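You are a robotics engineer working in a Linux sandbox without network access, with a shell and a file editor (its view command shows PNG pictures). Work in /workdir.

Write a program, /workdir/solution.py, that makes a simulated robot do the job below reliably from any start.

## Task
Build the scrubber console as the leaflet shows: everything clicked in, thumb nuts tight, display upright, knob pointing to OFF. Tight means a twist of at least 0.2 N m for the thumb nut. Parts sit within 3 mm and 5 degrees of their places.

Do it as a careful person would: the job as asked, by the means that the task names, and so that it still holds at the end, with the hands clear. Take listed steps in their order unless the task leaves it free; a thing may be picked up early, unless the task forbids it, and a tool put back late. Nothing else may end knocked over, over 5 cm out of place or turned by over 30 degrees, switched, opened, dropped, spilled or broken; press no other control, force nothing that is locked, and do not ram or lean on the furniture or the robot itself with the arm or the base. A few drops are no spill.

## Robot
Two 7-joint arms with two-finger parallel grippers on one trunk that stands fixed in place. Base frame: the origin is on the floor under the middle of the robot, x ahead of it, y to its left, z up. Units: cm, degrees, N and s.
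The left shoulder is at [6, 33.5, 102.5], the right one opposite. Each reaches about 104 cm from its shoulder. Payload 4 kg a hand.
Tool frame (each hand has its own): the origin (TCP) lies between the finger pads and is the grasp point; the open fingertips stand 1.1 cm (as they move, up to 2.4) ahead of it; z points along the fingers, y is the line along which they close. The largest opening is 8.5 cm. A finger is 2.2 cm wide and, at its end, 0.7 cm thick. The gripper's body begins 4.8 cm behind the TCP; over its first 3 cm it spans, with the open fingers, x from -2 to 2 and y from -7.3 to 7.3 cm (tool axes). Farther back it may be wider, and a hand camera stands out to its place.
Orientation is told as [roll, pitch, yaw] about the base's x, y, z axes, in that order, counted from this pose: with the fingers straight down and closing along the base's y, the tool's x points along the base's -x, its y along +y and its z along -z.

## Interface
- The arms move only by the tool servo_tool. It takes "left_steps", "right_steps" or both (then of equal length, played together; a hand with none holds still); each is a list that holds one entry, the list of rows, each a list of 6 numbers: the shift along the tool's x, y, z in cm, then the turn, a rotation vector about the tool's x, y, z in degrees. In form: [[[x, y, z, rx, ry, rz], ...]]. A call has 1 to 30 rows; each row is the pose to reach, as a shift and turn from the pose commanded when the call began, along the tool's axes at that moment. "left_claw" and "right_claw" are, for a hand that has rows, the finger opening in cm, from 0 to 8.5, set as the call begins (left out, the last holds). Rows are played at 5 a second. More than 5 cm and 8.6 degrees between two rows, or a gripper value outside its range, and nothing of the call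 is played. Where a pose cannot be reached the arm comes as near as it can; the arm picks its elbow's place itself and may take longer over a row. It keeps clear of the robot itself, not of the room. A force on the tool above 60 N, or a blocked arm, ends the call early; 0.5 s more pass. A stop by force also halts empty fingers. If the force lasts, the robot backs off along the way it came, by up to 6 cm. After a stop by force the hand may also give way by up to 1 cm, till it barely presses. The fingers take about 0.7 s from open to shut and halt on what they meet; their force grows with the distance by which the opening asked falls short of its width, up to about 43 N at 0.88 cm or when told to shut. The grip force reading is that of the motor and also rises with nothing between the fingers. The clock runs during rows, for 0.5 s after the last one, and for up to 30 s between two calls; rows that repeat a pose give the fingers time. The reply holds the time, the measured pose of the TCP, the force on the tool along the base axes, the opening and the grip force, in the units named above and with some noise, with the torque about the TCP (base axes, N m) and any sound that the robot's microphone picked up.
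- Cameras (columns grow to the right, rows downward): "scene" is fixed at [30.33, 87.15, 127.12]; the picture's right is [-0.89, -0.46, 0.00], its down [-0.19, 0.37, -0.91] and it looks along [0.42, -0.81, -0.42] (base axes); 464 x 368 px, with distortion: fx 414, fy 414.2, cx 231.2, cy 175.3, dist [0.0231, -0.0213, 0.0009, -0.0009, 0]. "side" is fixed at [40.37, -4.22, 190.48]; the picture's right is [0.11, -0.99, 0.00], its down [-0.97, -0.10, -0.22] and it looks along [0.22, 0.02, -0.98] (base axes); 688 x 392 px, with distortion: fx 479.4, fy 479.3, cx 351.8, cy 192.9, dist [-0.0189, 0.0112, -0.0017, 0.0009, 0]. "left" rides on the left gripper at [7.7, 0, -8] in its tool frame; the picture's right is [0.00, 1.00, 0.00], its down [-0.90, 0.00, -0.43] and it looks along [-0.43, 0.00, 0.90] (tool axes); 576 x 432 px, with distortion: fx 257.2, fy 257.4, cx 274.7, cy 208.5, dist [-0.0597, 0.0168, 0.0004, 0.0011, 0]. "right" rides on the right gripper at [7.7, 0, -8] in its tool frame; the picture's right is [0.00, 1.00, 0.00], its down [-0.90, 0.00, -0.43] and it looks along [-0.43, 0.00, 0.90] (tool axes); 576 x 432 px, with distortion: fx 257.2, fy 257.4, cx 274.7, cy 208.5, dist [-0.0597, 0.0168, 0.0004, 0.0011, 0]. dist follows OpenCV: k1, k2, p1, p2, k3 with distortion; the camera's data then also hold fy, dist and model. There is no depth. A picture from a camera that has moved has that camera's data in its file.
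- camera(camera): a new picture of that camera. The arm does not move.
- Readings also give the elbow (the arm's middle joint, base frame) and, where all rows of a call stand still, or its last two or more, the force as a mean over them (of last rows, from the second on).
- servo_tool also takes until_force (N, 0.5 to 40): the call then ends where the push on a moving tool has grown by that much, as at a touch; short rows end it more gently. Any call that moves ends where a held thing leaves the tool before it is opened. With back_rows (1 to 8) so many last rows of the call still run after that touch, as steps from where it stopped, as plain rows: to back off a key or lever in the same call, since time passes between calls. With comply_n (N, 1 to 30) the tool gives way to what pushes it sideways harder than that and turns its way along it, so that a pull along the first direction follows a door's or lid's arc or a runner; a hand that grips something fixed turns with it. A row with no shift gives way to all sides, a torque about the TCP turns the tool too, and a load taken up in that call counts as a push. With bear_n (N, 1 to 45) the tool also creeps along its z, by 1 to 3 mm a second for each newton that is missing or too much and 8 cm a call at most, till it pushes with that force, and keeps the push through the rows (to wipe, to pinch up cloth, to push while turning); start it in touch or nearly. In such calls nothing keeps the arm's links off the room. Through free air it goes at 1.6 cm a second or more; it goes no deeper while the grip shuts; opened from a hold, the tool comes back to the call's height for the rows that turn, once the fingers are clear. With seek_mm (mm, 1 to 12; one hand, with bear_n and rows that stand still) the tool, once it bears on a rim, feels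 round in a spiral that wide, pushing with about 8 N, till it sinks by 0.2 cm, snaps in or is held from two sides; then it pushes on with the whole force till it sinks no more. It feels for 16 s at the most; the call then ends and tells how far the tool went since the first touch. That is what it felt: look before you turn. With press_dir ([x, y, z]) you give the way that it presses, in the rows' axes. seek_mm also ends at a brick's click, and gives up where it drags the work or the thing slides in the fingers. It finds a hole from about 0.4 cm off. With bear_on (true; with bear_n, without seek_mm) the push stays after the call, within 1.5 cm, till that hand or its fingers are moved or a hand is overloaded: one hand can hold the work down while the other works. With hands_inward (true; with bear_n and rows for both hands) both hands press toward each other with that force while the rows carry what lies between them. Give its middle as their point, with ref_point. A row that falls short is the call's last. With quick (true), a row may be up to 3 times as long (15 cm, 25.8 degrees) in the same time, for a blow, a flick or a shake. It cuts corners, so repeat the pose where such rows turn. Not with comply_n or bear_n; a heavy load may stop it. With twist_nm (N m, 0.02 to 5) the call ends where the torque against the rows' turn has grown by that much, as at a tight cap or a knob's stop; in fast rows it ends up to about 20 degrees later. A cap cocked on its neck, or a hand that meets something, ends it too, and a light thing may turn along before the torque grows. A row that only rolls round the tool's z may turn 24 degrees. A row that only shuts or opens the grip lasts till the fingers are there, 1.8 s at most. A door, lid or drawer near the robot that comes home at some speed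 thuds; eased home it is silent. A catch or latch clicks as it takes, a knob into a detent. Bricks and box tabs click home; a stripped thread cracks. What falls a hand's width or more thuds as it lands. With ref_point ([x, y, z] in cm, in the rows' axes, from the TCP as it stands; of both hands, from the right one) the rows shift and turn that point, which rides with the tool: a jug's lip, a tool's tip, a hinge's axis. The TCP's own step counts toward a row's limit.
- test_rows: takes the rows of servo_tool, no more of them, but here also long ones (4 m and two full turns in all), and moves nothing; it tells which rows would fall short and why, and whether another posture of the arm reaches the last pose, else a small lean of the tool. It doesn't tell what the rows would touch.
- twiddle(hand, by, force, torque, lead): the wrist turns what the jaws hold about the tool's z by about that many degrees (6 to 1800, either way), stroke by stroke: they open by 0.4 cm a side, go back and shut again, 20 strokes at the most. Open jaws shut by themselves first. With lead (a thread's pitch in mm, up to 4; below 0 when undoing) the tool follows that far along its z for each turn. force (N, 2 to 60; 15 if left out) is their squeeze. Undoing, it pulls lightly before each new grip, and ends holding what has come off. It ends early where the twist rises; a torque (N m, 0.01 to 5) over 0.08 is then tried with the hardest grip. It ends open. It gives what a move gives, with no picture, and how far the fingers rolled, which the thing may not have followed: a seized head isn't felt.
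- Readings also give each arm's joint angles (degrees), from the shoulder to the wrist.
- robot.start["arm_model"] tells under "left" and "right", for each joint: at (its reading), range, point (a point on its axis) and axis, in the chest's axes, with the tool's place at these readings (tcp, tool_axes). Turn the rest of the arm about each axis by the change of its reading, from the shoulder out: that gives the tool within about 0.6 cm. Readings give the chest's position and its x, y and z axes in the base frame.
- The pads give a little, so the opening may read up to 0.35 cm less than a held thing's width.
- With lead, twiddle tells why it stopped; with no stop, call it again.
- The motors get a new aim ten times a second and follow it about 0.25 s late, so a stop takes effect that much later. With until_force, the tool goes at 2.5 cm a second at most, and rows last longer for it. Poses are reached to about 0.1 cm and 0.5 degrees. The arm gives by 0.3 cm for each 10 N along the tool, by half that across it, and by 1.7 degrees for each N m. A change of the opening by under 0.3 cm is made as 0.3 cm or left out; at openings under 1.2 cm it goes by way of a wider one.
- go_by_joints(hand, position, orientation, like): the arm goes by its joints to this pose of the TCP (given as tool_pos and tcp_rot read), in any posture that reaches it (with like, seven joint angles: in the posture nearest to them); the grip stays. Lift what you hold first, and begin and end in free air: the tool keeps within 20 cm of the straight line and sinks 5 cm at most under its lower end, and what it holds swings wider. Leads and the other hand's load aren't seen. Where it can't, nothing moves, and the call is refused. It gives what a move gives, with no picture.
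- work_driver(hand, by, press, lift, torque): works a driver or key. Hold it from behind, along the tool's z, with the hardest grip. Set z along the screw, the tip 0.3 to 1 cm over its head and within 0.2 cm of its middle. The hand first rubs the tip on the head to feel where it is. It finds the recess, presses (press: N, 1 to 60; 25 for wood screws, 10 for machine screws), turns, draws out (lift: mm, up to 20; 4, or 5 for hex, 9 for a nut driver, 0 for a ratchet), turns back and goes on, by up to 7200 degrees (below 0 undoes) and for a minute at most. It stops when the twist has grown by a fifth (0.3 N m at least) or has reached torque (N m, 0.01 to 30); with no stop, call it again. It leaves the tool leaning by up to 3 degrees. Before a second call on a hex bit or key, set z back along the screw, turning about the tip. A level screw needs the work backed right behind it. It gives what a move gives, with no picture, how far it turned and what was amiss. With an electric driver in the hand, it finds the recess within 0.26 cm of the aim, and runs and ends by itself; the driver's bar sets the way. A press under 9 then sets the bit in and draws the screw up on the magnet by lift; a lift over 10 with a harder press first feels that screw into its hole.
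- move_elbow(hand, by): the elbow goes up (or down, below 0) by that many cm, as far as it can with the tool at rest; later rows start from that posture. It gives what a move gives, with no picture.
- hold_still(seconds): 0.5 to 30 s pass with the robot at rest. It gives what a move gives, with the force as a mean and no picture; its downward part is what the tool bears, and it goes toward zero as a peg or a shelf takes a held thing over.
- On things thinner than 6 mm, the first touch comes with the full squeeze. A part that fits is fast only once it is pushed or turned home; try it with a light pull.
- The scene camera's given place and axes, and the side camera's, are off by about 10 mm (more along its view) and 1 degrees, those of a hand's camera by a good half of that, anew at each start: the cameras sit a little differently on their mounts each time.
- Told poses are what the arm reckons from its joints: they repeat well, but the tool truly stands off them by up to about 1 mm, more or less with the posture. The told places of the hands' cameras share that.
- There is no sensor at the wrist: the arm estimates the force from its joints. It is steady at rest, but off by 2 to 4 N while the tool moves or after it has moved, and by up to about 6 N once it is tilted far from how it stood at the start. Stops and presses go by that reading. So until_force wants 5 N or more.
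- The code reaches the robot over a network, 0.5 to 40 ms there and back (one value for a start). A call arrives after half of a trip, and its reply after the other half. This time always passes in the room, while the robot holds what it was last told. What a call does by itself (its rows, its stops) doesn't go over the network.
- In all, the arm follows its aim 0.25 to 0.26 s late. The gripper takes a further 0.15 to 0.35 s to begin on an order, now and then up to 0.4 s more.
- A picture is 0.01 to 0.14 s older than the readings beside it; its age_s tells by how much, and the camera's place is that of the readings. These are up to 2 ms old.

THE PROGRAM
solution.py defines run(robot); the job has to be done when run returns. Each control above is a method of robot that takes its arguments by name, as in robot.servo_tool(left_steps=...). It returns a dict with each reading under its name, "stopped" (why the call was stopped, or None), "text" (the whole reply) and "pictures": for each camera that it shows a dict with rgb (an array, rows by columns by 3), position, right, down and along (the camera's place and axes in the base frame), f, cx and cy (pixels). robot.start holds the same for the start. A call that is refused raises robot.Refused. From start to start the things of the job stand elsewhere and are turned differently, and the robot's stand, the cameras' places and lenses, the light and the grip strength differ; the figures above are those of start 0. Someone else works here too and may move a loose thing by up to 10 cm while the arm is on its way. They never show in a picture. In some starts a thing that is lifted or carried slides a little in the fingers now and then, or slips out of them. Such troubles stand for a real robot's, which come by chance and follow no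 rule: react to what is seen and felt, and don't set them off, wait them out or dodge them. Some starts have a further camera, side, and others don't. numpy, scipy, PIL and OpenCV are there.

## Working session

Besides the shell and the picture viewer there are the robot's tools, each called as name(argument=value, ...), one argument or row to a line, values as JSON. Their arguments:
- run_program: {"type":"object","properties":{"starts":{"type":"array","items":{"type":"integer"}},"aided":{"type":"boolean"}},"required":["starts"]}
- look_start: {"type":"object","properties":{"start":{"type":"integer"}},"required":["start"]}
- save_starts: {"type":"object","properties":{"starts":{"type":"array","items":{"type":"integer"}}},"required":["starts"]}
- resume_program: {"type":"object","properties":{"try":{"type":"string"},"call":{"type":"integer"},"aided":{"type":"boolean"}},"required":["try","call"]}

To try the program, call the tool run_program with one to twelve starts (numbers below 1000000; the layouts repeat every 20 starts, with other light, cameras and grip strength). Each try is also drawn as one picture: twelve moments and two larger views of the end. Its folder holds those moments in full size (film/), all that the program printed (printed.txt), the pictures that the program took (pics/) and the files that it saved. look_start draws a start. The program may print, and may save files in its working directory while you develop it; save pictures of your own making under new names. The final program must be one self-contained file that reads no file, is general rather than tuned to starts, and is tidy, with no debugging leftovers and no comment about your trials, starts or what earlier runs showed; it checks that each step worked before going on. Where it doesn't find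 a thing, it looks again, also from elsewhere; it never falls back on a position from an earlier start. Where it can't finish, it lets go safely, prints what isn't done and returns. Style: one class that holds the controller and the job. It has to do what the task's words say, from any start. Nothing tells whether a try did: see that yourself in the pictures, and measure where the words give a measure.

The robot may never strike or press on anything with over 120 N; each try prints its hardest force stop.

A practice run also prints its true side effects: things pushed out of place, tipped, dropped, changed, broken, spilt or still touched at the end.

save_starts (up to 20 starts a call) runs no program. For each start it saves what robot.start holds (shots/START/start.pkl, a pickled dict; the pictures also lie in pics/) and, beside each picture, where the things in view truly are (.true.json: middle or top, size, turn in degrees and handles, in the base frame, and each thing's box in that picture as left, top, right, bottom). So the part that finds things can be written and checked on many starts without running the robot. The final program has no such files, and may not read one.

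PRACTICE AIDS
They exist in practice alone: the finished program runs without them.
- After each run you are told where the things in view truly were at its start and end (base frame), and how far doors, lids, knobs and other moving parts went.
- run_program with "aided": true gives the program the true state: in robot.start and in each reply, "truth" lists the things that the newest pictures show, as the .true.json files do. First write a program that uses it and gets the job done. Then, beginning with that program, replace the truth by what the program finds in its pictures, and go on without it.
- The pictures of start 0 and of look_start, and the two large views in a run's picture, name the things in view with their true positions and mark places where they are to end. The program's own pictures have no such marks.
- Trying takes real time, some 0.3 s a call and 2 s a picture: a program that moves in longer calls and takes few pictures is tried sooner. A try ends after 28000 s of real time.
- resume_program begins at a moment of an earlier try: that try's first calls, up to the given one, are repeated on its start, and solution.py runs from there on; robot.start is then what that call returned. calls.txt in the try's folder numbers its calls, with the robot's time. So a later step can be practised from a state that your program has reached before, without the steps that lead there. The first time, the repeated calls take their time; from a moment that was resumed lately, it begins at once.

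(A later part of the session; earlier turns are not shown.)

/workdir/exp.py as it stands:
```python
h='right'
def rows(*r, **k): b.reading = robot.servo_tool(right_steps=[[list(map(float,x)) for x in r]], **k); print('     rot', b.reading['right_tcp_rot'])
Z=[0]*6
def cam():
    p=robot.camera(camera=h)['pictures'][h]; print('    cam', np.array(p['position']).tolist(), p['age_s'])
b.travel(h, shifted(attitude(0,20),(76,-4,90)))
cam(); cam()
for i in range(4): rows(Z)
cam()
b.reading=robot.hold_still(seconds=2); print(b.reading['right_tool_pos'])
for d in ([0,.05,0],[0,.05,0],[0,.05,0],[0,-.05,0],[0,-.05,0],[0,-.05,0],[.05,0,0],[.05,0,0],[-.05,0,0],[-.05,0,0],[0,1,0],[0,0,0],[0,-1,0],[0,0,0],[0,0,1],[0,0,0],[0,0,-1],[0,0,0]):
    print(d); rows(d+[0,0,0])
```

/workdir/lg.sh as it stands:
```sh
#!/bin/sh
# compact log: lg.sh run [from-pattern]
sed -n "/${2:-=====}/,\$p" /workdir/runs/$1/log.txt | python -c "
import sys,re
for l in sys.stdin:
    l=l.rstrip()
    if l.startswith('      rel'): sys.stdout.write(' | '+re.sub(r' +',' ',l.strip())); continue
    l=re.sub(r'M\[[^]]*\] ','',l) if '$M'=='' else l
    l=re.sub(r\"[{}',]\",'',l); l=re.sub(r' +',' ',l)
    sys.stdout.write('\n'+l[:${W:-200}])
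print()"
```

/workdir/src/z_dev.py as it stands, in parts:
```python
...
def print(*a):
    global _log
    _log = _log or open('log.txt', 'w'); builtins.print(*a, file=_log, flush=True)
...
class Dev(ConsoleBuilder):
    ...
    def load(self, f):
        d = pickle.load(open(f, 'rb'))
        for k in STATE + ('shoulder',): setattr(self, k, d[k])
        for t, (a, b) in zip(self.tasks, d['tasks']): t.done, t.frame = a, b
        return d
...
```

```bash
cd /workdir && cat src/b_vision.py
```

```text
# ---------------------------------------------------------------- poses

def pose(position=(0, 0, 0), turn=(0, 0, 0)):
    """A pose from a position and a rotation vector in degrees."""
    result = np.eye(4)
    result[:3, :3] = Rotation.from_rotvec(turn, degrees=True).as_matrix()
    result[:3, 3] = position
    return result


def shifted(frame, shift):
    """The pose moved along the base axes."""
    return pose(shift) @ frame


def carry(frame, points):
    return np.asarray(points, float) @ frame[:3, :3].T + frame[:3, 3]


def inverse(frame):
    return np.linalg.inv(frame)


def turn_of(frame):
    return Rotation.from_matrix(frame[:3, :3]).as_rotvec(degrees=True)


def yaw_of(frame):
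    return np.degrees(np.arctan2(frame[1, 0], frame[0, 0]))


def lean_of(frame):
    return np.degrees(np.arccos(np.clip(frame[2, 2], -1, 1)))


def wrap(angle, period=360):
    return (angle + period / 2) % period - period / 2


# ---------------------------------------------------------------- pictures

def make_view(picture, correction):
    """A picture with its camera's pose, its colours scaled so that the bench has its usual one."""
    told = np.eye(4)
    told[:3, :3] = Rotation.from_matrix(np.array([picture[k] for k in ('right', 'down', 'along')]).T).as_matrix()
    told[:3, 3] = picture['position']
    rgb = picture['rgb'].astype(np.float32)
    r, g, b = rgb[::3, ::3].reshape(-1, 3).T
    bench = (g > 1.12 * r) & (g < 1.5 * r) & (g > 1.03 * b) & (g > 90)
    if bench.mean() > 0.03:
        rgb *= np.array(COLOURS['bench'], np.float32) / [np.median(c[bench]) for c in (r, g, b)]
    lens = np.array([[picture['f'], 0, picture['cx']], [0, picture.get('fy', picture['f']), picture['cy']], [0, 0, 1]])
    return Record(rgb=cv2.GaussianBlur(rgb, (0, 0), 0.6), told=told, frame=told @ correction, lens=lens,
                  dist=np.array(picture.get('dist', np.zeros(5)), float), shape=rgb.shape[:2],
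                  hidden=np.zeros(rgb.shape[:2], np.uint8), misfits={})


def project(view, points, frame=None):
    """The pixels of points given in the base frame, as seen from the view's pose or another."""
    frame = view.frame if frame is None else frame
    local = (np.reshape(points, (-1, 3)) - frame[:3, 3]) @ frame[:3, :3]
    x, y = np.clip(local[:, :2] / np.maximum(local[:, 2:], 0.5), -3, 3).T
    k1, k2, p1, p2, k3 = view.dist
    r2 = np.minimum(x * x + y * y, 3)
    gain = 1 + r2 * (k1 + r2 * (k2 + r2 * k3))
    bent = np.c_[x * gain + 2 * p1 * x * y + p2 * (r2 + 2 * x * x), y * gain + p1 * (r2 + 2 * y * y) + 2 * p2 * x * y]
    return bent * np.diag(view.lens)[:2] + view.lens[:2, 2]


def back_project(view, pixel, z):
    """The point at height z that a pixel shows."""
    x, y = cv2.undistortPoints(np.array([[pixel]], float), view.lens, view.dist)[0, 0]
    ray = view.frame[:3, :3] @ (x, y, 1)
    return view.frame[:3, 3] + ray * (z - view.frame[2, 3]) / min(ray[2], -0.05)


def pixels_per_cm(view, point):
    return view.lens[0, 0] / max(carry(inverse(view.frame), point)[2], 3)


def misfit(view, colour):
    """How far each pixel is from a colour under any usual shading: 0 fits, 1 is another colour."""
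    if colour not in view.misfits:
        tint = np.array(COLOURS[colour], np.float32)
        low, high = {'bench': (0.55, 1.15), 'white': (0.85, 1.3), 'screen': (0.85, 1.3), 'chrome': (0.45, 1.3),
                     'dark': (0.0, 2.2), 'black': (0.3, 1.5), 'slate': (0.55, 1.5), 'rim': (0.45, 1.2),
                     'grey': (0.55, 1.12)}.get(colour, (0.5, 1.25))
        shade = np.clip(view.rgb @ (tint / (tint @ tint)), low, high)
        off = np.linalg.norm(view.rgb - shade[..., None] * tint, axis=2)
        room = np.linalg.norm(view.rgb, axis=2) * (0.09 if colour == 'bench' else 0.2) + 6
        view.misfits[colour] = np.minimum(off / room, 1)
    return view.misfits[colour]


def fill(image, pixels, value):
    cv2.fillConvexPoly(image, cv2.convexHull(np.round(pixels * 16).astype(np.int32)), int(value), shift=4)


def draw(view, shape, frame, corner=(0, 0), size=None, zoom=1.0):
    """A picture of a solid: 0 beside it, 2 i + 1 on the side of its block i and 2 i + 2 on the top."""
    image = np.zeros(view.shape if size is None else size, np.uint8)
    eye = carry(inverse(frame), view.frame[:3, 3])
    order = list(enumerate(shape.blocks))
    for i, b in order if eye[2] > shape.size[2] / 2 else order[::-1]:
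        pixels = (project(view, carry(frame, np.r_[b.foot, b.top])) - corner) * zoom
        if b.z1 > b.z0:
            fill(image, pixels, 2 * i + 1)
        if eye[2] > b.z1:
            fill(image, pixels[len(b.foot):], 2 * i + 2)
    return image


def cut(image, corner, size):
    """A part of an image, with zeros where it reaches over the border."""
    move = np.float32([[1, 0, -corner[0]], [0, 1, -corner[1]]])
    return cv2.warpAffine(image, move, (int(size[1]), int(size[0])), flags=cv2.INTER_NEAREST)


def grow(mask, by):
    return cv2.dilate(mask.astype(np.uint8), cv2.getStructuringElement(cv2.MORPH_ELLIPSE, (2 * int(by) + 1,) * 2)) > 0


def match(view, shape, frames, behind, leeway):
    """The best of the given poses of a solid, each also tried shifted sideways by up to leeway.

    Behind is each pixel's misfit to what would be seen without the solid. The result tells the
    pose, the area that it explains, and the shares that fit, that lie clear around it and are seen.
    """
    seen = (view.hidden == 0).astype(np.float32)
    middle = carry(frames[0], (0, 0, shape.size[2] / 2))
    scale = pixels_per_cm(view, middle)
    step = max(1, int(shape.radius * scale / 40))
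    pad = int(leeway * scale / step) + 1
    outline = np.vstack([project(view, carry(f, shape.corners)) for f in frames])
    corner = np.floor(outline.min(0)).astype(int) - 8
    size = (np.ceil(outline.max(0) + 8 - corner)[::-1] // step + 1).astype(int)
    if max(size) > 400:
        return None
    wide = (size + 2 * pad) * step

    def window(image):
        return cv2.resize(cut(image, corner - pad * step, wide), tuple(wide[::-1] // step),
                          interpolation=cv2.INTER_AREA)
    grid = [fft.next_fast_len(int(n), real=True) for n in size + 2 * pad]
    spectra = {c: fft.rfft2(window((behind - misfit(view, c)) * seen), grid) for c in {b.colour for b in shape.blocks}}
    masks = {c: np.array([0] + [b.colour == c for b in shape.blocks for _ in range(2)], np.float32) for c in spectra}
    best = None
    for frame in frames:
        image = draw(view, shape, frame, corner + (step - 1) / 2, size, 1 / step)
        total = fft.irfft2(sum(spectra[c] * fft.rfft2(masks[c][image], grid).conj() for c in spectra), grid)
        _, top, _, at = cv2.minMaxLoc(total[:2 * pad + 1, :2 * pad + 1])
        if best is None or top > best[0]:
            best = top, at, frame, image > 0
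    top, (u, v), frame, body = best
    seen, clear = (window(a)[v:v + size[0], u:u + size[1]] for a in (seen, (1 - behind) * seen))
    halo = grow(body, 0.45 * scale / step + 1) & ~grow(body, 0.1 * scale / step + 1)
    middle = carry(frame, (0, 0, shape.size[2] / 2))
    shift = back_project(view, project(view, middle)[0] + (np.array([u, v]) - pad) * step, middle[2]) - middle
    return Record(frame=shifted(frame, shift), area=top * (step / scale) ** 2, fit=top / max(seen[body].sum(), 1),
                  clear=clear[halo].sum() / max(seen[halo].sum(), 1), seen=seen[body].sum() / max(body.sum(), 1))


def patches(view, shape, behind, z):
    """Points at height z where enough of a solid's main colour is seen to be that solid, the best first."""
    mask = (misfit(view, shape.colour) < behind - 0.3) & (view.hidden == 0)
    width = np.sqrt(shape.size[0] * shape.size[1]) * view.lens[0, 0] / max(view.frame[2, 3] - z, 8)
    step = max(1, int(width / 10))
    share = cv2.resize(mask.astype(np.float32), None, fx=1 / step, fy=1 / step, interpolation=cv2.INTER_AREA)
    share = cv2.GaussianBlur(share, (0, 0), 0.4 * width / step, borderType=cv2.BORDER_CONSTANT)
    peaks = np.argwhere((share == cv2.dilate(share, np.ones((5, 5)))) & (share > 0.12))
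    points = [back_project(view, (np.array([u, v]) + 0.5) * step, z)
              for v, u in sorted(peaks, key=lambda at: -share[tuple(at)])]
    return [p for p in points if BENCH_X[0] < p[0] < BENCH_X[1] and abs(p[1]) < BENCH_Y]


def hide(view, shape, frame, margin=3):
    view.hidden |= grow(draw(view, shape, frame), margin).astype(np.uint8)


def red_mark(view, frame):
    """Where a red mark lies on the top of a knob-sized part, in the part's frame, or None."""
    shape = SOLIDS['knob']
    rows, columns = np.nonzero(grow(draw(view, shape, frame) == 0, 1) == 0)
    r, g, b = view.rgb[rows, columns].T
    redness = np.maximum(r - np.maximum(g, b) - 15, 0)
    top = carry(frame, (0, 0, shape.size[2]))
    if redness.sum() < 1.5 * pixels_per_cm(view, top) ** 2:
        return None
    return carry(inverse(frame), back_project(view, np.average(np.c_[columns, rows], 0, redness), top[2]))


def candidates(view, kind, behind):
    """Where a part of this kind may stand on the bench in a view."""
    shape = SOLIDS[kind]
    large = shape.radius > 4
    yaws = [0] if kind == 'knob' else np.arange(0, shape.symmetry or 1, 6 if large else 12)
    found = []
    for x, y, _ in patches(view, shape, behind, BENCH_Z + 0.8 * shape.size[2])[:2 if large else 8]:
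        frames = [pose((x, y, BENCH_Z), (0, 0, yaw)) for yaw in yaws]
        m = match(view, shape, frames, behind, 1.0 + 0.25 * shape.radius)
        if m is None or m.seen < 0.55 or m.fit < 0.25 or m.clear < 0.6:
            continue
        if kind in ('knob', 'white button'):
            mark = red_mark(view, m.frame)
            if (mark is None) == (kind == 'knob'):
                continue
            if kind == 'knob':
                m.frame = m.frame @ pose(turn=(0, 0, np.degrees(np.arctan2(-mark[0], mark[1]))))
        found.append(Record(kind=kind, **vars(m)))
    return found


def gaps(points, frame, blocks):
    """The least distance from some points to each block, which counts as filled down to the bench."""
    local = carry(inverse(frame), points)
    result = []
    for b in blocks:
        over = abs(local[:, :2] - b.outline.centre) - b.outline.half
        beside = np.linalg.norm(np.maximum(over, 0), axis=1) + np.minimum(over.max(1), 0) - b.outline.r
        both = np.c_[beside, local[:, 2] - b.z1]
        result.append((np.linalg.norm(np.maximum(both, 0), axis=1) + np.minimum(both.max(1), 0)).min())
    return result


def overlap(one, other):
    """Whether two sightings claim the same piece of the bench."""
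    small, large = sorted((one, other), key=lambda part: SOLIDS[part.kind].radius)
    return min(gaps(small.frame[None, :3, 3], large.frame, SOLIDS[large.kind].blocks)) < 0.4


def vacant(view, part):
    """Whether a view shows bare bench where a part was seen before."""
    body = (draw(view, SOLIDS[part.kind], part.frame) > 0) & (view.hidden == 0)
    return body.sum() > 150 and misfit(view, 'bench')[body].mean() < 0.35


def spot(view, kinds):
    """The parts of these kinds that stand on the bench in a view, the large ones masked off for the small."""
    behind = misfit(view, 'bench')
    view = Record(**{**vars(view), 'hidden': view.hidden.copy()})
    found = []
    for group in (['fascia'], ['board'], ['display'], [kind for kind in SOLIDS if SOLIDS[kind].radius < 4]):
        options = [m for kind in group if kind in kinds for m in candidates(view, kind, behind)]
        for m in sorted(options, key=lambda m: -m.area * m.clear):
            if not any(overlap(m, other) for other in found):
                found.append(m)
                hide(view, SOLIDS[m.kind], m.frame)
    return found


def find_edges(view, shape, frame, camera, reach):
    """For each sharp edge point of a solid that is in sight, where the picture shows that edge."""
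    view = Record(**{**vars(view), 'frame': camera})
    points = carry(frame, shape.points)
    at = project(view, points)
    along = project(view, points + 0.01 * np.cross((0, 0, 1), shape.normals) @ frame[:3, :3].T) - at
    normal = along[:, ::-1] * (1, -1) / (np.linalg.norm(along, axis=1, keepdims=True) + 1e-9)
    normal *= np.sign(np.sum((project(view, points + 0.01 * shape.normals @ frame[:3, :3].T) - at) * normal, 1))[:, None]

    def sample(image, offsets, way=cv2.INTER_NEAREST, zoom=1, border=0):
        where = ((at[:, None] + np.asarray(offsets)[None, :, None] * normal[:, None]) * zoom).astype(np.float32)
        return cv2.remap(image, where[..., 0], where[..., 1], way, borderValue=border)
    inner, outer = sample(draw(view, shape, frame, size=np.array(view.shape) * 2, zoom=2), (-1, 1), zoom=2).T.astype(int)
    visible = ((inner - 1) // 2 == shape.owner) & (outer < inner)
    visible &= sample(view.hidden, (-2, 0, 2), border=1).max(1) == 0

    offsets = np.arange(-reach - 1, reach + 1.01, 0.25)
    profile = sample(view.rgb, offsets, cv2.INTER_CUBIC)
    tints = np.array([(0, 0, 0)] + [np.array(COLOURS[b.colour]) * k for b in shape.blocks for k in (0.6, 1.0)])
    contrast = np.where(outer[:, None] > 0, tints[outer], profile[:, -4:].mean(1)) - tints[inner]
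    visible &= np.linalg.norm(contrast, axis=1) > 25
    contrast /= np.linalg.norm(contrast, axis=1, keepdims=True) + 1e-9
    level = np.einsum('nsc,nc->ns', profile, contrast)
    slope, offsets = level[:, 4:] - level[:, :-4], offsets[2:-2]
    peak = (slope[:, 1:-1] >= slope[:, :-2]) & (slope[:, 1:-1] >= slope[:, 2:])
    k = np.argmax(peak * slope[:, 1:-1] * np.exp(-0.5 * (offsets[1:-1] / reach) ** 2), axis=1) + 1
    a, b, c = (slope[np.arange(len(k)), k + i] for i in (-1, 0, 1))
    found = visible & (b >= a) & (b >= c) & (b > 5)
    offset = offsets[k] + 0.125 * (a - c) / np.minimum(a - 2 * b + c, -1e-6)
    return Record(points=shape.points[found], pixels=(at + offset[:, None] * normal)[found], normals=normal[found],
                  expected=visible.sum())


def fit_edges(views, shape, place, spread, reaches):
    """Least squares fit of a solid's edges to some views.

    Place(x, view) gives the poses of the solid and the camera for the unknowns x, which are
    expected within spread of 0. Returns x and the share of the edges that lie where they should.
    """
    spread = np.asarray(spread, float)
    x = np.zeros(len(spread))
    for reach in reaches:
        edges = [find_edges(view, shape, *place(x, view), reach) for view in views]

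        def misses(at):
            rows = []
            for view, e in zip(views, edges):
                frame, camera = place(at, view)
                rows.append(np.sum((project(view, carry(frame, e.points), camera) - e.pixels) * e.normals, 1))
            return np.concatenate(rows)
        miss = misses(x)
        slopes = np.array([(misses(x + d) - miss) * 1e3 for d in np.diag(spread) * 1e-3]).T
        step = np.zeros(len(x))
        for width in (1.0, 0.6, 0.35, 0.25):
            weights = 1 / (1 + ((miss + slopes @ step) / (width * reach)) ** 2)
            weighted = slopes.T * weights
            step = -np.linalg.solve(weighted @ slopes + np.eye(len(x)), weighted @ miss + x / spread)
        x = x + step * spread
    return x, np.sum(abs(misses(x)) < 0.8) / max(sum(e.expected for e in edges), 12)


def refine(view, shape, frame, spread, reaches=(3, 2, 1.5), axes=None):
    """A solid's pose corrected by its edges, within spread along and about its own or the given axes."""
    pivot = pose(carry(frame, (0, 0, shape.size[2])))
    pivot[:3, :3] = (frame if axes is None else axes)[:3, :3]
    local = inverse(pivot) @ frame

    def place(x, seen):
        return pivot @ pose(x[:3], x[3:]) @ local, seen.frame
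    x, share = fit_edges([view], shape, place, spread, reaches)
    return place(x, view)[0], share


def find_housing(view):
    """The housing's pose as one view shows it, or None."""
    shape, behind = SOLIDS['housing'], misfit(view, 'bench')
    options = [match(view, shape, [pose((x, y, BENCH_Z), (0, 0, yaw)) for yaw in range(-135, -44, 3)], behind, 4)
               for x, y, _ in patches(view, shape, behind, BENCH_Z + RIM_Z)[:3]]
    fits = [refine(view, shape, m.frame, (1, 1, 0.5, 0.3, 0.3, 2), (8, 5, 3, 2)) for m in options if m]
    frame, share = max(fits, key=lambda fit: fit[1], default=(None, 0))
    return frame if share > 0.7 else None


def calibrate(views, sightings):
    """The camera's error on its mount and the housing's pose, from its poses as some views show it."""
    shape, level = SOLIDS['housing'], pose(sightings[0][:3, 3], (0, 0, yaw_of(sightings[0])))
    spread = np.array([0.5] * 3 + [0.7] * 3 + [1, 1, 0.5, 0.03, 0.03, 2])

    def place(x, view):
        return level @ pose(x[6:9], x[9:]), view.told @ pose(x[:3], x[3:6])

    def disagreement(x):
        rows = [0.1 * x / spread]
        for view, sighting in zip(views, sightings):
            housing, camera = place(x, view)
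            seen = camera @ inverse(view.frame) @ sighting
            rows.append((carry(seen, shape.corners[:8]) - carry(housing, shape.corners[:8])).ravel())
        return np.concatenate(rows)
    rough = least_squares(disagreement, np.zeros(12)).x
    x, share = fit_edges(views, shape, lambda x, view: place(rough + x, view), 0.6 * spread, (7, 5, 3, 2, 1.5, 1.5))
    x += rough
    return pose(x[:3], x[3:6]), level @ pose(x[6:9], x[9:]), share


# ---------------------------------------------------------------- the gripper

CAMERA_ON_TOOL = np.array([[0, -0.902, -0.432, 7.7], [1, 0, 0, 0], [0, -0.432, 0.902, -8.0], [0, 0, 0, 1]])
WRIST_BACK, ARM_LENGTH = 31.0, 73.5


def fingertip(width):
    """How far the fingertips stand ahead of the TCP at an opening."""
    return np.sqrt(5.68 ** 2 - (width / 2 - 0.544) ** 2) - 3.2


def gripper_boxes(width):
    """The gripper as convex pieces, each the corners of two rectangles in the tool's frame."""
    tip, y = fingertip(width), width / 2
    finger = [(tip, 1.1, y, y + 0.75), (tip - 2.2, 1.1, y, y + 1.2), (tip - 3.8, 1.1, y, y + 2.0)]
    links = [(tip - 3.8, 2.0, y, y + 2.4), (tip - 5.0, 2.0, y, y + 3.2), (-8.0, 2.0, 0.5, 6.9)]
    pieces = [[(x * w, side * b, z) for z, w, *bounds in pair for x in (-1, 1) for b in bounds]
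              for side in (-1, 1) for chain in (finger, links) for pair in zip(chain, chain[1:])]
    palm = [(x * w, b * h, z) for z, w, h in ((-4.8, 2.0, 2.0), (-8.0, 3.8, 3.8)) for x in (-1, 1) for b in (-1, 1)]
    return np.array(pieces + [palm])


def gripper_mask(view, width, margin):
    tool = view.told @ inverse(CAMERA_ON_TOOL)
    mask = np.zeros(view.shape, np.uint8)
    for piece in gripper_boxes(width):
        fill(mask, project(view, carry(tool, piece)), 1)
    return grow(mask, margin).astype(np.uint8)



def gripper_points(width):
    """Points all over the gripper, in the tool's frame."""
    grids = [zoom_array(piece.reshape(2, 2, 2, 3), (3, 2.5, 1.5, 1), order=1) for piece in gripper_boxes(width)]
    return np.reshape(grids, (-1, 3))


def attitude(heading, tilt):
    """The tool with its fingers down and tilted towards the heading, its camera on that side."""
    return pose(turn=(0, 0, heading)) @ pose(turn=(0, -tilt, 0)) @ np.diag([1.0, -1, -1, 1])


def grip_pose(grip, heading, tilt):
    """The tool's pose in a part's frame. The tilted pads hold the part close to their lowest corner."""
    corner = pose((-1.1, 0, fingertip(grip.width)))
    return pose(turn=(0, 0, 90 + heading)) @ shifted(attitude(0, tilt), (-grip.ahead, 0, grip.low)) @ inverse(corner)
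```

```bash
cd /workdir && cat src/z_dev.py
```

```text
import pickle, os, time, json, re
np.set_printoptions(suppress=True, precision=2, linewidth=200)
import builtins
_log = None
def print(*a):
    global _log
    _log = _log or open('log.txt', 'w'); builtins.print(*a, file=_log, flush=True)
def _f(T): return f'{T[:3,3].round(2)} yaw {yaw_of(T):.1f} lean {lean_of(T):.1f}'
class Spy:
    def __init__(self, robot, n=0): self.r, self.n, self.start, self.Refused, self.quiet, self.b = robot, n, robot.start, robot.Refused, False, None
    def __getattr__(self, name):
        def call(**kw):
            out = getattr(self.r, name)(**kw); self.n += 1; self.last = name
            h = next((h for h in SIDES if h + '_steps' in kw), kw.get('hand'))
            if h:
                extra = [l for l in out['text'].split('\n') if l and not re.match(r'(clock|left_|right_|chest|(left|right) joints allow)', l)]
                extra = [re.sub(r'; the commanded pose.*|\((left|right) hand\)', '', l).replace('the force on the tool changed by as much as was asked', 'force') for l in extra if not l.startswith('stops so far')]
                rows = kw.get(h + '_steps', [[[]]])[0]
                o = {k.replace(h + '_', ''): (np.round(v, 2).tolist()) for k, v in kw.items() if not k.endswith('steps') and k not in ('hand', 'press_dir')}
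                print(f" #{self.n} {out['clock']} {h[0]} {len(rows)}r {o} -> {out[h+'_tool_pos']} F{out[h+'_ft_force']} M{out[h+'_moment']} w{out[h+'_width']} {extra or ''}")
            return out
        return call
STATE = ('aim', 'mount', 'housing', 'loose', 'busy')
class Dev(ConsoleBuilder):
    def save(self, **more):
        if self.robot.last == 'camera': self.set_fingers(self.busy, 8.5)
        pickle.dump(dict({k: getattr(self, k) for k in STATE}, tasks=[(t.done, t.frame) for t in self.tasks], shoulder=self.shoulder, **more), open(f'state_{self.robot.n}.pkl', 'wb'))
        print('STATE', self.robot.n)
    def load(self, f):
        d = pickle.load(open(f, 'rb'))
        for k in STATE + ('shoulder',): setattr(self, k, d[k])
        for t, (a, b) in zip(self.tasks, d['tasks']): t.done, t.frame = a, b
        return d
    def plan_grasp(self, task, part):
        t0 = time.time(); hand, g = super().plan_grasp(task, part)
        print('plan', task.kind, _f(part.frame), hand, f'head {yaw_of(part.frame @ g):.0f} tilt {180 - lean_of(g):.0f} room {self.room(part.frame @ g, gripper_points(task.grip.width + SPARE), self.obstacles(hand, part)).min():.2f} {time.time() - t0:.1f}s')
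        return hand, g
    def look(self, hand):
        self.view = super().look(hand); return self.view
    def show(self, name, items):
        v = self.view; sc = 2
        im = cv2.resize(np.clip(v.rgb, 0, 255).astype(np.uint8)[:, :, ::-1], None, fx=sc, fy=sc, interpolation=cv2.INTER_CUBIC).copy()
        for i, (sh, fr) in enumerate(items):
            v2 = Record(**{**vars(v), 'hidden': gripper_mask(v, self.width(self.busy), 3)}) if i == 0 else v
            e = find_edges(v2, sh, fr, v.frame, 1.5)
            for u in project(v, carry(fr, e.points)): cv2.circle(im, tuple(((u + .5) * sc - .5).round().astype(int)), 1, ((255, 0, 255), (0, 255, 255))[i % 2], -1)
        cv2.imwrite(f'ov_{self.robot.n:03d}_{name.replace(" ", "_")}.jpg', im)
    def sight(self, hand, task, hold):
        out = super().sight(hand, task, hold); T = self.tool(hand)
        print('sight', task.kind, 'part', _f(T @ out[0]), 'moved', (T @ out[0] - T @ hold)[:3, 3], 'seat', _f(out[1]), 'off', (out[1] - self.carrier_frame(hand, task.carrier) @ task.seat)[:3, 3], 'shares', np.array(out[2:]))
        self.show(task.kind, [(task.shape, T @ out[0]), (SOLIDS[task.carrier], out[1] @ inverse(task.seat))])
        self.watch = out
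        return out
    def play(self, hand, path, *a, **k):
        r = super().play(hand, path, *a, **k)
        if getattr(self, 'watch', None) is not None:
            rel = inverse(self.watch[1]) @ self.tool(hand) @ self.watch[0]
            if rel[2, 3] < 2.5 and self.width(hand) < 5: print('      rel', rel[:3, 3], turn_of(rel))
        return r
    def fit(self, task):
        print('=====', task.kind); self.watch = None
        super().fit(task); self.save()
def run(robot):
    cfg = json.load(open('/workdir/cfg.json'))
    if 'arm_model' not in robot.start: robot.start['arm_model'] = pickle.load(open('/workdir/shots/0/start.pkl', 'rb'))['arm_model']
    b = Dev(Spy(robot))
    if robot.start['clock'] > 0:
        b.robot.n = int(re.search(r'state_(\d+)', cfg['state']).group(1)); b.load('/workdir/runs/' + cfg['state'])
    else:
        b.prepare(); b.save()
        for p in b.loose: print(p.kind, _f(p.frame))
    if cfg['upto'] < 0: return exec(open('/workdir/exp.py').read(), dict(globals(), b=b, robot=b.robot))
    for t in b.tasks[:cfg['upto']]:
        if not t.done: b.fit(t)
```

```bash
cd /workdir && grep STATE runs/016_start1/log.txt | tr '\n' ' '; ls runs/ ; M=1 ./lg.sh 016_start1 '===== nut' | head -60
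```

```text
STATE 52 STATE 73 STATE 93 STATE 112 STATE 131 STATE 151 STATE 169 STATE 207 STATE 231 002_start1
003_start0
004_start0
005_start0
006_start0
007_start1
008_start12
008_start13
008_start18
008_start26
008_start37
008_start9
009_start0
010_start0
011_start0
012_start0
013_start0
014_start0
015_start1
015_start9
016_start1

===== nut
plan nut [ 74.04 -28.63 74. ] yaw -90.1 lean 0.0 right head -0 tilt 28 room 3.24 1.5s
 #170 297.0 l 16r -> [49.94 45.1 99.93] F[0.2 -1.1 0.6] M[0.4 -0.07 -0.18] w5.21
 #171 300.7 r 12r claw: 8.5 -> [73.47 -28.6 82.58] F[0.6 -0.3 0.0] M[0.13 -0.04 -0.01] w8.47
 #173 303.0 r 4r claw: 3.7 -> [73.4 -28.59 79.16] F[0.1 -0.1 1.2] M[0.11 0.03 -0.13] w3.67
 #174 305.0 r 7r until_force: 8 -> [73.43 -28.64 77.0] F[1.8 1.2 1.3] M[-0.12 0.32 -0.16] w3.67
 #175 306.1 r 1r claw: 0.0 -> [73.46 -28.61 77.1] F[0.5 0.4 0.2] M[-0.03 0.03 -0.07] w2.69
 #176 307.3 r 3r -> [73.5 -28.64 78.56] F[2.2 0.4 -1.7] M[0.08 0.09 -0.07] w2.69
 #177 310.8 r 15r -> [76.3 11.21 86.2] F[0.2 2.0 -0.9] M[-0.18 -0.07 -0.25] w2.69
sight nut part [76.75 11.48 83.1 ] yaw -60.0 lean 0.4 moved [-0.07 0.03 -0. ] seat [76.76 11.3 80.64] yaw -89.8 lean 0.0 off [-0.04 -0.04 0.06] shares [0.63 0.94]
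 #179 312.5 r 5r -> [76.33 11.08 85.23] F[-1.2 2.1 -0.2] M[-0.28 -0.27 -0.29] w2.69 | rel [-0.02 -0. 1.49] [-0.28 0.04 29.74]
sight nut part [76.81 11.39 82.12] yaw -60.1 lean 0.3 moved [ 0.05 0.06 -0. ] seat [76.77 11.32 80.63] yaw -89.8 lean 0.0 off [-0.03 -0.02 0.05] shares [0.61 0.96]
 #181 313.8 r 3r -> [76.3 11.01 85.21] F[1.1 2.3 1.0] M[-0.38 0.1 -0.21] w2.69 | rel [0. 0.02 1.47] [-0.22 0.09 29.71]
 #182 316.2 r 11r until_force: 5 -> [76.34 11.05 84.28] F[1.3 0.1 -0.6] M[-0.12 0.1 -0.12] w2.69 [stopped in row 9 : force] | rel [-0.03 0.06 0.54] [-0.19 0. 29.66]
 #183 317.5 r 4r -> [76.32 11.05 84.28] F[3.8 1.4 3.2] M[0.04 0.08 -0.1] w2.69 | rel [-0.03 0.05 0.55] [ 0.02 -0.03 29.71]
 #184 318.7 r 3r -> [76.32 11.05 84.28] F[2.8 0.9 5.1] M[-0.01 0.07 -0.13] w2.69 | rel [-0.03 0.06 0.55] [ 0.14 -0.09 29.67]
range 30.05675279448502 0 65
 #185 320.4 r 6r twist_nm: 0.45 -> [76.26 11.3 84.3] F[5.9 0.1 3.9] M[0.12 -0.08 -0.12] w2.69 | rel [0.01 0.07 0.56] [-0.19 -0.04 -0.49]
 #186 321.8 r 4r claw: 3.5 -> [75.96 11.27 84.32] F[0.3 1.0 0.3] M[-0.21 -0.02 -0.34] w3.55 | rel [ 0.04 -0.26 0.58] [-0.79 -0.13 -0.43]
 #187 324.3 r 10r -> [76.43 10.7 84.39] F[-0.2 0.8 -1.8] M[0.0 -0.35 -0.2] w3.55 | rel [ 0.12 -0.12 0.65] [-0.58 -0.63 64.82]
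 #188 325.4 r 1r claw: 2.5 -> [76.44 10.68 84.38] F[0.1 0.9 -0.9] M[-0.07 -0.32 -0.15] w2.69 | rel [ 0.14 -0.11 0.64] [-0.58 -0.63 64.82]
 #189 328.0 r 10r twist_nm: 0.45 -> [76.03 11.28 84.38] F[2.2 -0.9 1.2] M[0.15 0.17 -0.09] w2.69 | rel [ 0.03 -0.2 0.64] [-0.89 -0.13 -0.23]
 #190 329.7 r 4r claw: 3.5 -> [76.02 11.29 84.46] F[1.6 -1.0 0.2] M[0.15 0.13 -0.07] w3.53 | rel [ 0.02 -0.21 0.72] [-0.89 -0.13 -0.23]
 #191 332.3 r 10r -> [76.43 10.63 84.41] F[0.9 0.6 -1.3] M[-0.09 -0.03 -0.24] w3.53 | rel [ 0.2 -0.11 0.67] [-0.56 -0.85 64.73]
 #192 333.3 r 1r claw: 2.5 -> [76.43 10.63 84.4] F[0.8 0.1 -1.5] M[-0.07 0.05 -0.19] w2.69 | rel [ 0.21 -0.12 0.66] [-0.76 -0.75 64.62]
 #193 336.2 r 10r twist_nm: 0.45 -> [76.01 11.23 84.38] F[1.1 0.1 -0.3] M[0.11 0.02 -0.05] w2.69 | rel [ 0.08 -0.21 0.64] [-0.79 -0.04 -0.59]
 #194 337.8 r 4r claw: 3.5 -> [76.01 11.23 84.4] F[1.1 0.0 -0.4] M[0.11 0.0 -0.04] w3.48 | rel [ 0.08 -0.21 0.66] [-0.79 -0.04 -0.59]
 #195 340.3 r 10r -> [76.45 10.7 84.39] F[-0.2 0.4 0.2] M[-0.24 -0.05 -0.16] w3.48 | rel [ 0.12 -0.1 0.65] [-0.59 -0.42 64.61]
 #196 341.7 r 1r claw: 2.5 -> [76.47 10.66 84.5] F[4.4 -0.3 -2.1] M[-0.03 0.08 -0.04] w2.69 | rel [ 0.15 -0.07 0.76] [-0.45 -0.44 64.57]
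 #197 344.2 r 10r twist_nm: 0.45 -> [76.11 11.24 84.49] F[2.6 -1.4 1.0] M[0.28 -0.16 -0.01] w2.69 | rel [ 0.06 -0.1 0.75] [-0.59 0.05 -0.44]
 #198 345.5 r 4r claw: 3.5 -> [76.01 11.28 84.6] F[0.7 0.4 -2.0] M[0.01 -0.32 -0.24] w3.48 | rel [ 0.02 -0.2 0.86] [-0.59 0.05 -0.44]
 #199 348.1 r 10r -> [76.4 10.65 84.56] F[0.8 0.2 -3.1] M[-0.01 -0.26 -0.11] w3.48 | rel [ 0.18 -0.15 0.82] [-0.81 -0.67 64.57]
 #200 349.4 r 1r claw: 2.5 -> [76.45 10.63 84.57] F[1.5 1.5 -2.7] M[-0.2 -0.41 -0.25] w2.69 | rel [ 0.2 -0.09 0.83] [-0.62 -0.77 64.37]
 #201 352.0 r 10r twist_nm: 0.45 -> [76.07 11.25 84.57] F[3.4 -1.9 -0.8] M[0.26 -0.12 -0.05] w2.69 | rel [ 0.06 -0.14 0.83] [-0.59 -0.04 -0.39]
 #202 353.7 r 4r claw: 3.5 -> [75.98 11.28 84.65] F[0.5 -1.1 -2.7] M[0.2 -0.26 -0.07] w3.48 | rel [ 0.03 -0.23 0.91] [-0.59 -0.04 -0.39]
 #203 356.2 r 10r -> [76.47 10.59 84.7] F[-0.1 -0.6 -2.1] M[0.16 -0.17 0.19] w3.48 | rel [ 0.23 -0.07 0.96] [-0.49 -0.58 64.62]
 #204 357.4 r 1r claw: 2.5 -> [76.44 10.59 84.7] F[3.0 0.0 -1.5] M[0.0 0.13 0.25] w2.69 | rel [ 0.23 -0.1 0.96] [-0.44 -0.65 64.47]
 #205 359.7 r 10r twist_nm: 0.45 -> [76.03 11.25 84.76] F[1.5 -0.8 -0.9] M[-0.09 0.02 0.03] w3.36 [stopped in row 10 : the held thing left the tool] | rel [ 0.05 -0.18 1.02] [-0.49 0.05 -0.14]
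 #206 360.8 r 1r claw: 3.7 -> [76.03 11.24 84.73] F[1.8 -0.4 -1.0] M[-0.09 0.06 0.0] w3.67 | rel [ 0.06 -0.18 0.99] [-0.49 0.05 -0.04]
 #207 362.5 r 6r -> [76.05 11.29 88.76] F[0.4 -1.4 -0.2] M[0.18 -0.05 0.01] w3.67
STATE 207
===== nut
plan nut [ 73.6 -20.99 74. ] yaw -90.1 lean 0.0 right head 10 tilt 16 room 2.12 3.5s
 #208 369.8 r 13r claw: 8.5 -> [73.56 -21.02 82.5] F[2.1 -0.3 -1.0] M[0.16 0.1 -0.11] w8.52
 #210 371.6 r 4r claw: 3.7 -> [73.66 -21.11 79.12] F[0.4 -0.6 0.9] M[0.01 0.0 -0.08] w3.67
 #211 373.6 r 7r until_force: 8 -> [73.71 -21.07 77.01] F[1.7 -0.3 0.5] M[0.11 0.19 0.01] w3.67
 #212 374.7 r 1r claw: 0.0 -> [73.71 -21.08 77.03] F[1.6 -0.4 0.7] M[0.12 0.18 0.0] w2.69
 #213 376.2 r 4r -> [73.68 -21.09 78.53] F[2.5 1.0 -3.6] M[-0.17 0.07 -0.17] w2.69
 #214 378.3 r 8r -> [76.86 -11.22 86.09] F[0.0 0.7 0.2] M[-0.14 -0.13 -0.01] w2.69
sight nut part [ 76.91 -11.22 83.06] yaw -80.2 lean 0.3 moved [ 0.05 -0. -0. ] seat [ 76.71 -11.31 80.67] yaw -89.8 lean 0.0 off [-0.16 -0.05 0.1 ] shares [0.64 0.95]
 #216 380.0 r 5r -> [76.69 -11.27 85.07] F[1.0 1.4 -0.3] M[-0.2 -0.05 -0.17] w2.69 | rel [-0.02 0.03 1.36] [-0.06 -0.11 9.57]
sight nut part [ 76.71 -11.28 82.04] yaw -80.3 lean 0.1 moved [-0.03 0.01 -0. ] seat [ 76.73 -11.33 80.68] yaw -89.8 lean 0.0 off [-0.14 -0.07 0.1 ] shares [0.58 0.95]
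 #218 381.3 r 3r -> [76.7 -11.28 85.09] F[1.0 1.3 -0.1] M[-0.2 -0.04 -0.16] w2.69 | rel [-0.03 -0. 1.38] [-0.06 -0.11 9.57]
 #219 384.2 r 12r until_force: 5 -> [76.79 -11.3 84.24] F[0.2 0.1 3.5] M[-0.15 -0.35 -0.02] w2.69 | rel [-0.01 0.09 0.53] [ 0.06 -0.17 9.54]
 #220 385.3 r 3r -> [76.79 -11.3 84.24] F[0.8 2.7 4.4] M[-0.46 -0.31 -0.08] w2.69 | rel [-0.02 0.09 0.53] [ 0.04 -0.08 9.97]
range 20.11822709708428 -50 80
 #221 388.2 r 11r twist_nm: 0.45 -> [76.76 -11.38 84.21] F[1.1 -1.6 4.9] M[0.06 0.14 -0.18] w2.69 | rel [0.07 0.04 0.5 ] [ 0. 0.23 -59.95]
 #222 389.5 r 4r claw: 3.5 -> [76.72 -11.25 84.19] F[0.9 -1.3 -1.5] M[0.23 0.09 -0.2] w3.55 | rel [-0.06 -0. 0.48] [ 0. 0.23 -59.95]
 #223 393.9 r 19r -> [76.77 -11.46 84.23] F[0.0 0.7 -0.9] M[-0.08 -0.17 -0.02] w3.55 | rel [0.12 0.05 0.52] [-0.3 0.01 69.75]
```

```bash
cd /workdir && ls runs/016_start1 runs/016_start1/film; cat runs/016_start1/printed.txt | tail -5; tail -20 runs/016_start1/calls.txt; cat shots/1/pics/*side*.true.json | head -c 1500
```

```text
runs/016_start1:
calls.txt
film
film.png
log.txt
ov_042_board.jpg
ov_044_board.jpg
ov_061_relay.jpg
ov_063_relay.jpg
ov_081_relay.jpg
ov_083_relay.jpg
ov_101_yellow_fuse.jpg
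ov_103_yellow_fuse.jpg
ov_120_red_fuse.jpg
ov_122_red_fuse.jpg
ov_140_green_fuse.jpg
ov_142_green_fuse.jpg
ov_160_fascia.jpg
ov_162_fascia.jpg
ov_178_nut.jpg
ov_180_nut.jpg
ov_215_nut.jpg
ov_217_nut.jpg
pics
printed.txt
solution.py
state_112.pkl
state_131.pkl
state_151.pkl
state_169.pkl
state_207.pkl
state_231.pkl
state_52.pkl
state_73.pkl
state_93.pkl

runs/016_start1/film:
00_0s.png
01_28s.png
02_51s.png
03_77s.png
04_100s.png
05_125s.png
06_146s.png
07_183s.png
08_231s.png
09_288s.png
10_338s.png
11_413s.png
212 374.7 s servo_tool
213 376.2 s servo_tool
214 378.3 s servo_tool
215 378.3 s camera
216 380.0 s servo_tool
217 380.0 s camera
218 381.3 s servo_tool
219 384.2 s servo_tool
220 385.3 s servo_tool
221 388.2 s servo_tool
222 389.5 s servo_tool
223 393.9 s servo_tool
224 395.2 s servo_tool
225 399.6 s servo_tool
226 401.1 s servo_tool
227 405.5 s servo_tool
228 406.9 s servo_tool
229 410.0 s servo_tool
230 411.1 s servo_tool
231 412.9 s servo_tool
{"time_s": 0.0, "things": [{"name": "relay board", "centre": [84.8, -27.2, 75.2], "size": [17.6, 10.0, 2.5], "yaw": -82.0, "tilt": 0, "foot_top_z": [74.0, 76.5], "box": [336, 84, 389, 138]}, {"name": "console fascia", "centre": [78.6, 34.2, 75.0], "size": [26.0, 16.0, 2.0], "yaw": -112.0, "tilt": 0, "foot_top_z": [74.0, 76.0], "box": [195, 223, 301, 315]}, {"name": "plug-in relay", "centre": [60.0, 12.4, 75.3], "size": [2.8, 2.8, 2.6], "yaw": -81.0, "tilt": 0, "foot_top_z": [74.0, 76.6]}, {"name": "plug-in relay", "centre": [59.7, 18.3, 75.3], "size": [2.8, 2.8, 2.6], "yaw": -96.0, "tilt": 0, "foot_top_z": [74.0, 76.6], "box": [328, 257, 339, 271]}, {"name": "cartridge fuse", "centre": [56.7, 27.0, 75.2], "size": [2.2, 1.5, 2.5], "yaw": -74.0, "tilt": 0, "foot_top_z": [74.0, 76.5], "box": [320, 290, 328, 301]}, {"name":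 "cartridge fuse", "centre": [61.2, 41.9, 75.2], "size": [2.2, 1.5, 2.5], "yaw": -92.0, "tilt": 0, "foot_top_z": [74.0, 76.5], "box": [271, 323, 281, 333]}, {"name": "cartridge fuse", "centre": [55.6, 22.6, 75.2], "size": [2.2, 1.5, 2.5], "yaw": -83.0, "tilt": 0, "foot_top_z": [74.0, 76.5], "box": [332, 280, 340, 291]}, {"name": "thumb nut", "centre": [74.0, -28.7, 74.7], "size": [2.7, 2.7, 1.5], "yaw": -85.0, "tilt": 0, "foot_top_z": [74.0, 75.5], "box": [388, 120, 397, 128]}, {"name": "thumb nut", "centre": [73.7, -21.1, 74.7], "size": [2.7, 2.7, 1.5], "yaw": -102.0, "tilt": 0, "foot_top_z": [74.0, 75.5], "box": [375, 137, 383, 146]}, {"name": "push button", 
```

```bash
cd /workdir && M=1 ./lg.sh 016_start1 '#221' | head -30; python -c "
import json
d=json.load(open('shots/1/pics/000_side.true.json'))
print(d.keys())
for t in d['things']: print(t)
"; ls shots/1/pics
```

```text
 #221 388.2 r 11r twist_nm: 0.45 -> [76.76 -11.38 84.21] F[1.1 -1.6 4.9] M[0.06 0.14 -0.18] w2.69 | rel [0.07 0.04 0.5 ] [ 0. 0.23 -59.95]
 #222 389.5 r 4r claw: 3.5 -> [76.72 -11.25 84.19] F[0.9 -1.3 -1.5] M[0.23 0.09 -0.2] w3.55 | rel [-0.06 -0. 0.48] [ 0. 0.23 -59.95]
 #223 393.9 r 19r -> [76.77 -11.46 84.23] F[0.0 0.7 -0.9] M[-0.08 -0.17 -0.02] w3.55 | rel [0.12 0.05 0.52] [-0.3 0.01 69.75]
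 #224 395.2 r 1r claw: 2.5 -> [76.72 -11.41 84.2] F[1.0 0.8 -0.5] M[-0.14 -0.12 -0.05] w2.69 | rel [0.07 0. 0.49] [-0.23 -0.06 69.62]
 #225 399.6 r 19r twist_nm: 0.45 -> [76.69 -11.27 84.17] F[0.5 -0.2 -0.2] M[-0.06 0.11 -0.17] w2.69 | rel [-0.04 -0.03 0.46] [ -0.03 0.13 -60.18]
 #226 401.1 r 4r claw: 3.5 -> [76.69 -11.27 84.17] F[0.9 0.2 -0.1] M[-0.01 0.13 -0.17] w3.53 | rel [-0.04 -0.03 0.46] [ -0.03 0.13 -60.18]
 #227 405.5 r 19r -> [76.72 -11.46 84.21] F[1.1 -1.0 -1.5] M[0.26 0.07 -0.27] w3.53 | rel [0.13 0. 0.5 ] [-0.31 -0.14 69.92]
 #228 406.9 r 1r claw: 2.5 -> [76.71 -11.45 84.09] F[0.6 0.4 -1.5] M[0.06 -0.03 -0.3] w2.69 | rel [ 0.12 -0.01 0.38] [-0.31 -0.14 69.92]
 #229 410.0 r 19r twist_nm: 0.45 -> [76.62 -11.38 84.09] F[-1.0 -1.2 -0.8] M[0.19 -0.34 0.07] w2.69 [stopped in row 8 : the torque grew by the amount asked] | rel [ 0.06 -0.09 0.38] [-0.09 -0.02 17.79]
 #230 411.1 r 1r claw: 3.7 -> [76.63 -11.38 84.12] F[0.6 -1.3 -0.5] M[0.23 -0.21 0.09] w3.67 | rel [ 0.06 -0.08 0.41] [-0.09 -0.02 17.79]
 #231 412.9 r 6r -> [76.6 -11.39 88.11] F[0.2 0.2 -2.1] M[0.08 -0.24 -0.1] w3.67
STATE 231
dict_keys(['time_s', 'things'])
{'name': 'relay board', 'centre': [84.8, -27.2, 75.2], 'size': [17.6, 10.0, 2.5], 'yaw': -82.0, 'tilt': 0, 'foot_top_z': [74.0, 76.5], 'box': [336, 84, 389, 138]}
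{'name': 'console fascia', 'centre': [78.6, 34.2, 75.0], 'size': [26.0, 16.0, 2.0], 'yaw': -112.0, 'tilt': 0, 'foot_top_z': [74.0, 76.0], 'box': [195, 223, 301, 315]}
{'name': 'plug-in relay', 'centre': [60.0, 12.4, 75.3], 'size': [2.8, 2.8, 2.6], 'yaw': -81.0, 'tilt': 0, 'foot_top_z': [74.0, 76.6]}
{'name': 'plug-in relay', 'centre': [59.7, 18.3, 75.3], 'size': [2.8, 2.8, 2.6], 'yaw': -96.0, 'tilt': 0, 'foot_top_z': [74.0, 76.6], 'box': [328, 257, 339, 271]}
{'name': 'cartridge fuse', 'centre': [56.7, 27.0, 75.2], 'size': [2.2, 1.5, 2.5], 'yaw': -74.0, 'tilt': 0, 'foot_top_z': [74.0, 76.5], 'box': [320, 290, 328, 301]}
{'name': 'cartridge fuse', 'centre': [61.2, 41.9, 75.2], 'size': [2.2, 1.5, 2.5], 'yaw': -92.0, 'tilt': 0, 'foot_top_z': [74.0, 76.5], 'box': [271, 323, 281, 333]}
{'name': 'cartridge fuse', 'centre': [55.6, 22.6, 75.2], 'size': [2.2, 1.5, 2.5], 'yaw': -83.0, 'tilt': 0, 'foot_top_z': [74.0, 76.5], 'box': [332, 280, 340, 291]}
{'name': 'thumb nut', 'centre': [74.0, -28.7, 74.7], 'size': [2.7, 2.7, 1.5], 'yaw': -85.0, 'tilt': 0, 'foot_top_z': [74.0, 75.5], 'box': [388, 120, 397, 128]}
{'name': 'thumb nut', 'centre': [73.7, -21.1, 74.7], 'size': [2.7, 2.7, 1.5], 'yaw': -102.0, 'tilt': 0, 'foot_top_z': [74.0, 75.5], 'box': [375, 137, 383, 146]}
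{'name': 'push button', 'centre': [54.4, -28.2, 75.2], 'size': [2.9, 2.9, 2.5], 'yaw': -121.0, 'tilt': 0, 'foot_top_z': [74.0, 76.5], 'box': [439, 154, 448, 164]}
{'name': 'push button', 'centre': [64.1, -25.6, 75.2], 'size': [2.9, 2.9, 2.5], 'yaw': -107.0, 'tilt': 0, 'foot_top_z': [74.0, 76.5], 'box': [407, 142, 417, 152]}
{'name': 'push button', 'centre': [57.9, -38.0, 75.2], 'size': [2.9, 2.9, 2.5], 'yaw': -65.0, 'tilt': 0, 'foot_top_z': [74.0, 76.5], 'box': [447, 126, 456, 136]}
{'name': 'signal lens', 'centre': [54.9, -13.8, 75.3], 'size': [2.1, 2.1, 2.7], 'yaw': -65.0, 'tilt': 0, 'foot_top_z': [74.0, 76.7], 'box': [411, 188, 418, 195]}
{'name': 'signal lens', 'centre': [62.3, -18.6, 75.3], 'size': [2.1, 2.1, 2.7], 'yaw': -99.0, 'tilt': 0, 'foot_top_z': [74.0, 76.7], 'box': [400, 162, 407, 170]}
{'name': 'stop button', 'centre': [66.2, -37.1, 76.0], 'size': [3.8, 3.8, 4.1], 'yaw': -94.0, 'tilt': 0, 'foot_top_z': [74.0, 78.1], 'box': [423, 110, 436, 123]}
{'name': 'hour display', 'centre': [56.7, 3.2, 75.0], 'size': [9.6, 3.4, 2.0], 'yaw': -112.0, 'tilt': 0, 'foot_top_z': [74.0, 76.0], 'box': [382, 218, 392, 232]}
000_left.json
000_left.png
000_left.true.json
000_right.json
000_right.png
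000_right.true.json
000_scene.json
000_scene.png
000_scene.true.json
000_side.json
000_side.png
000_side.true.json
```

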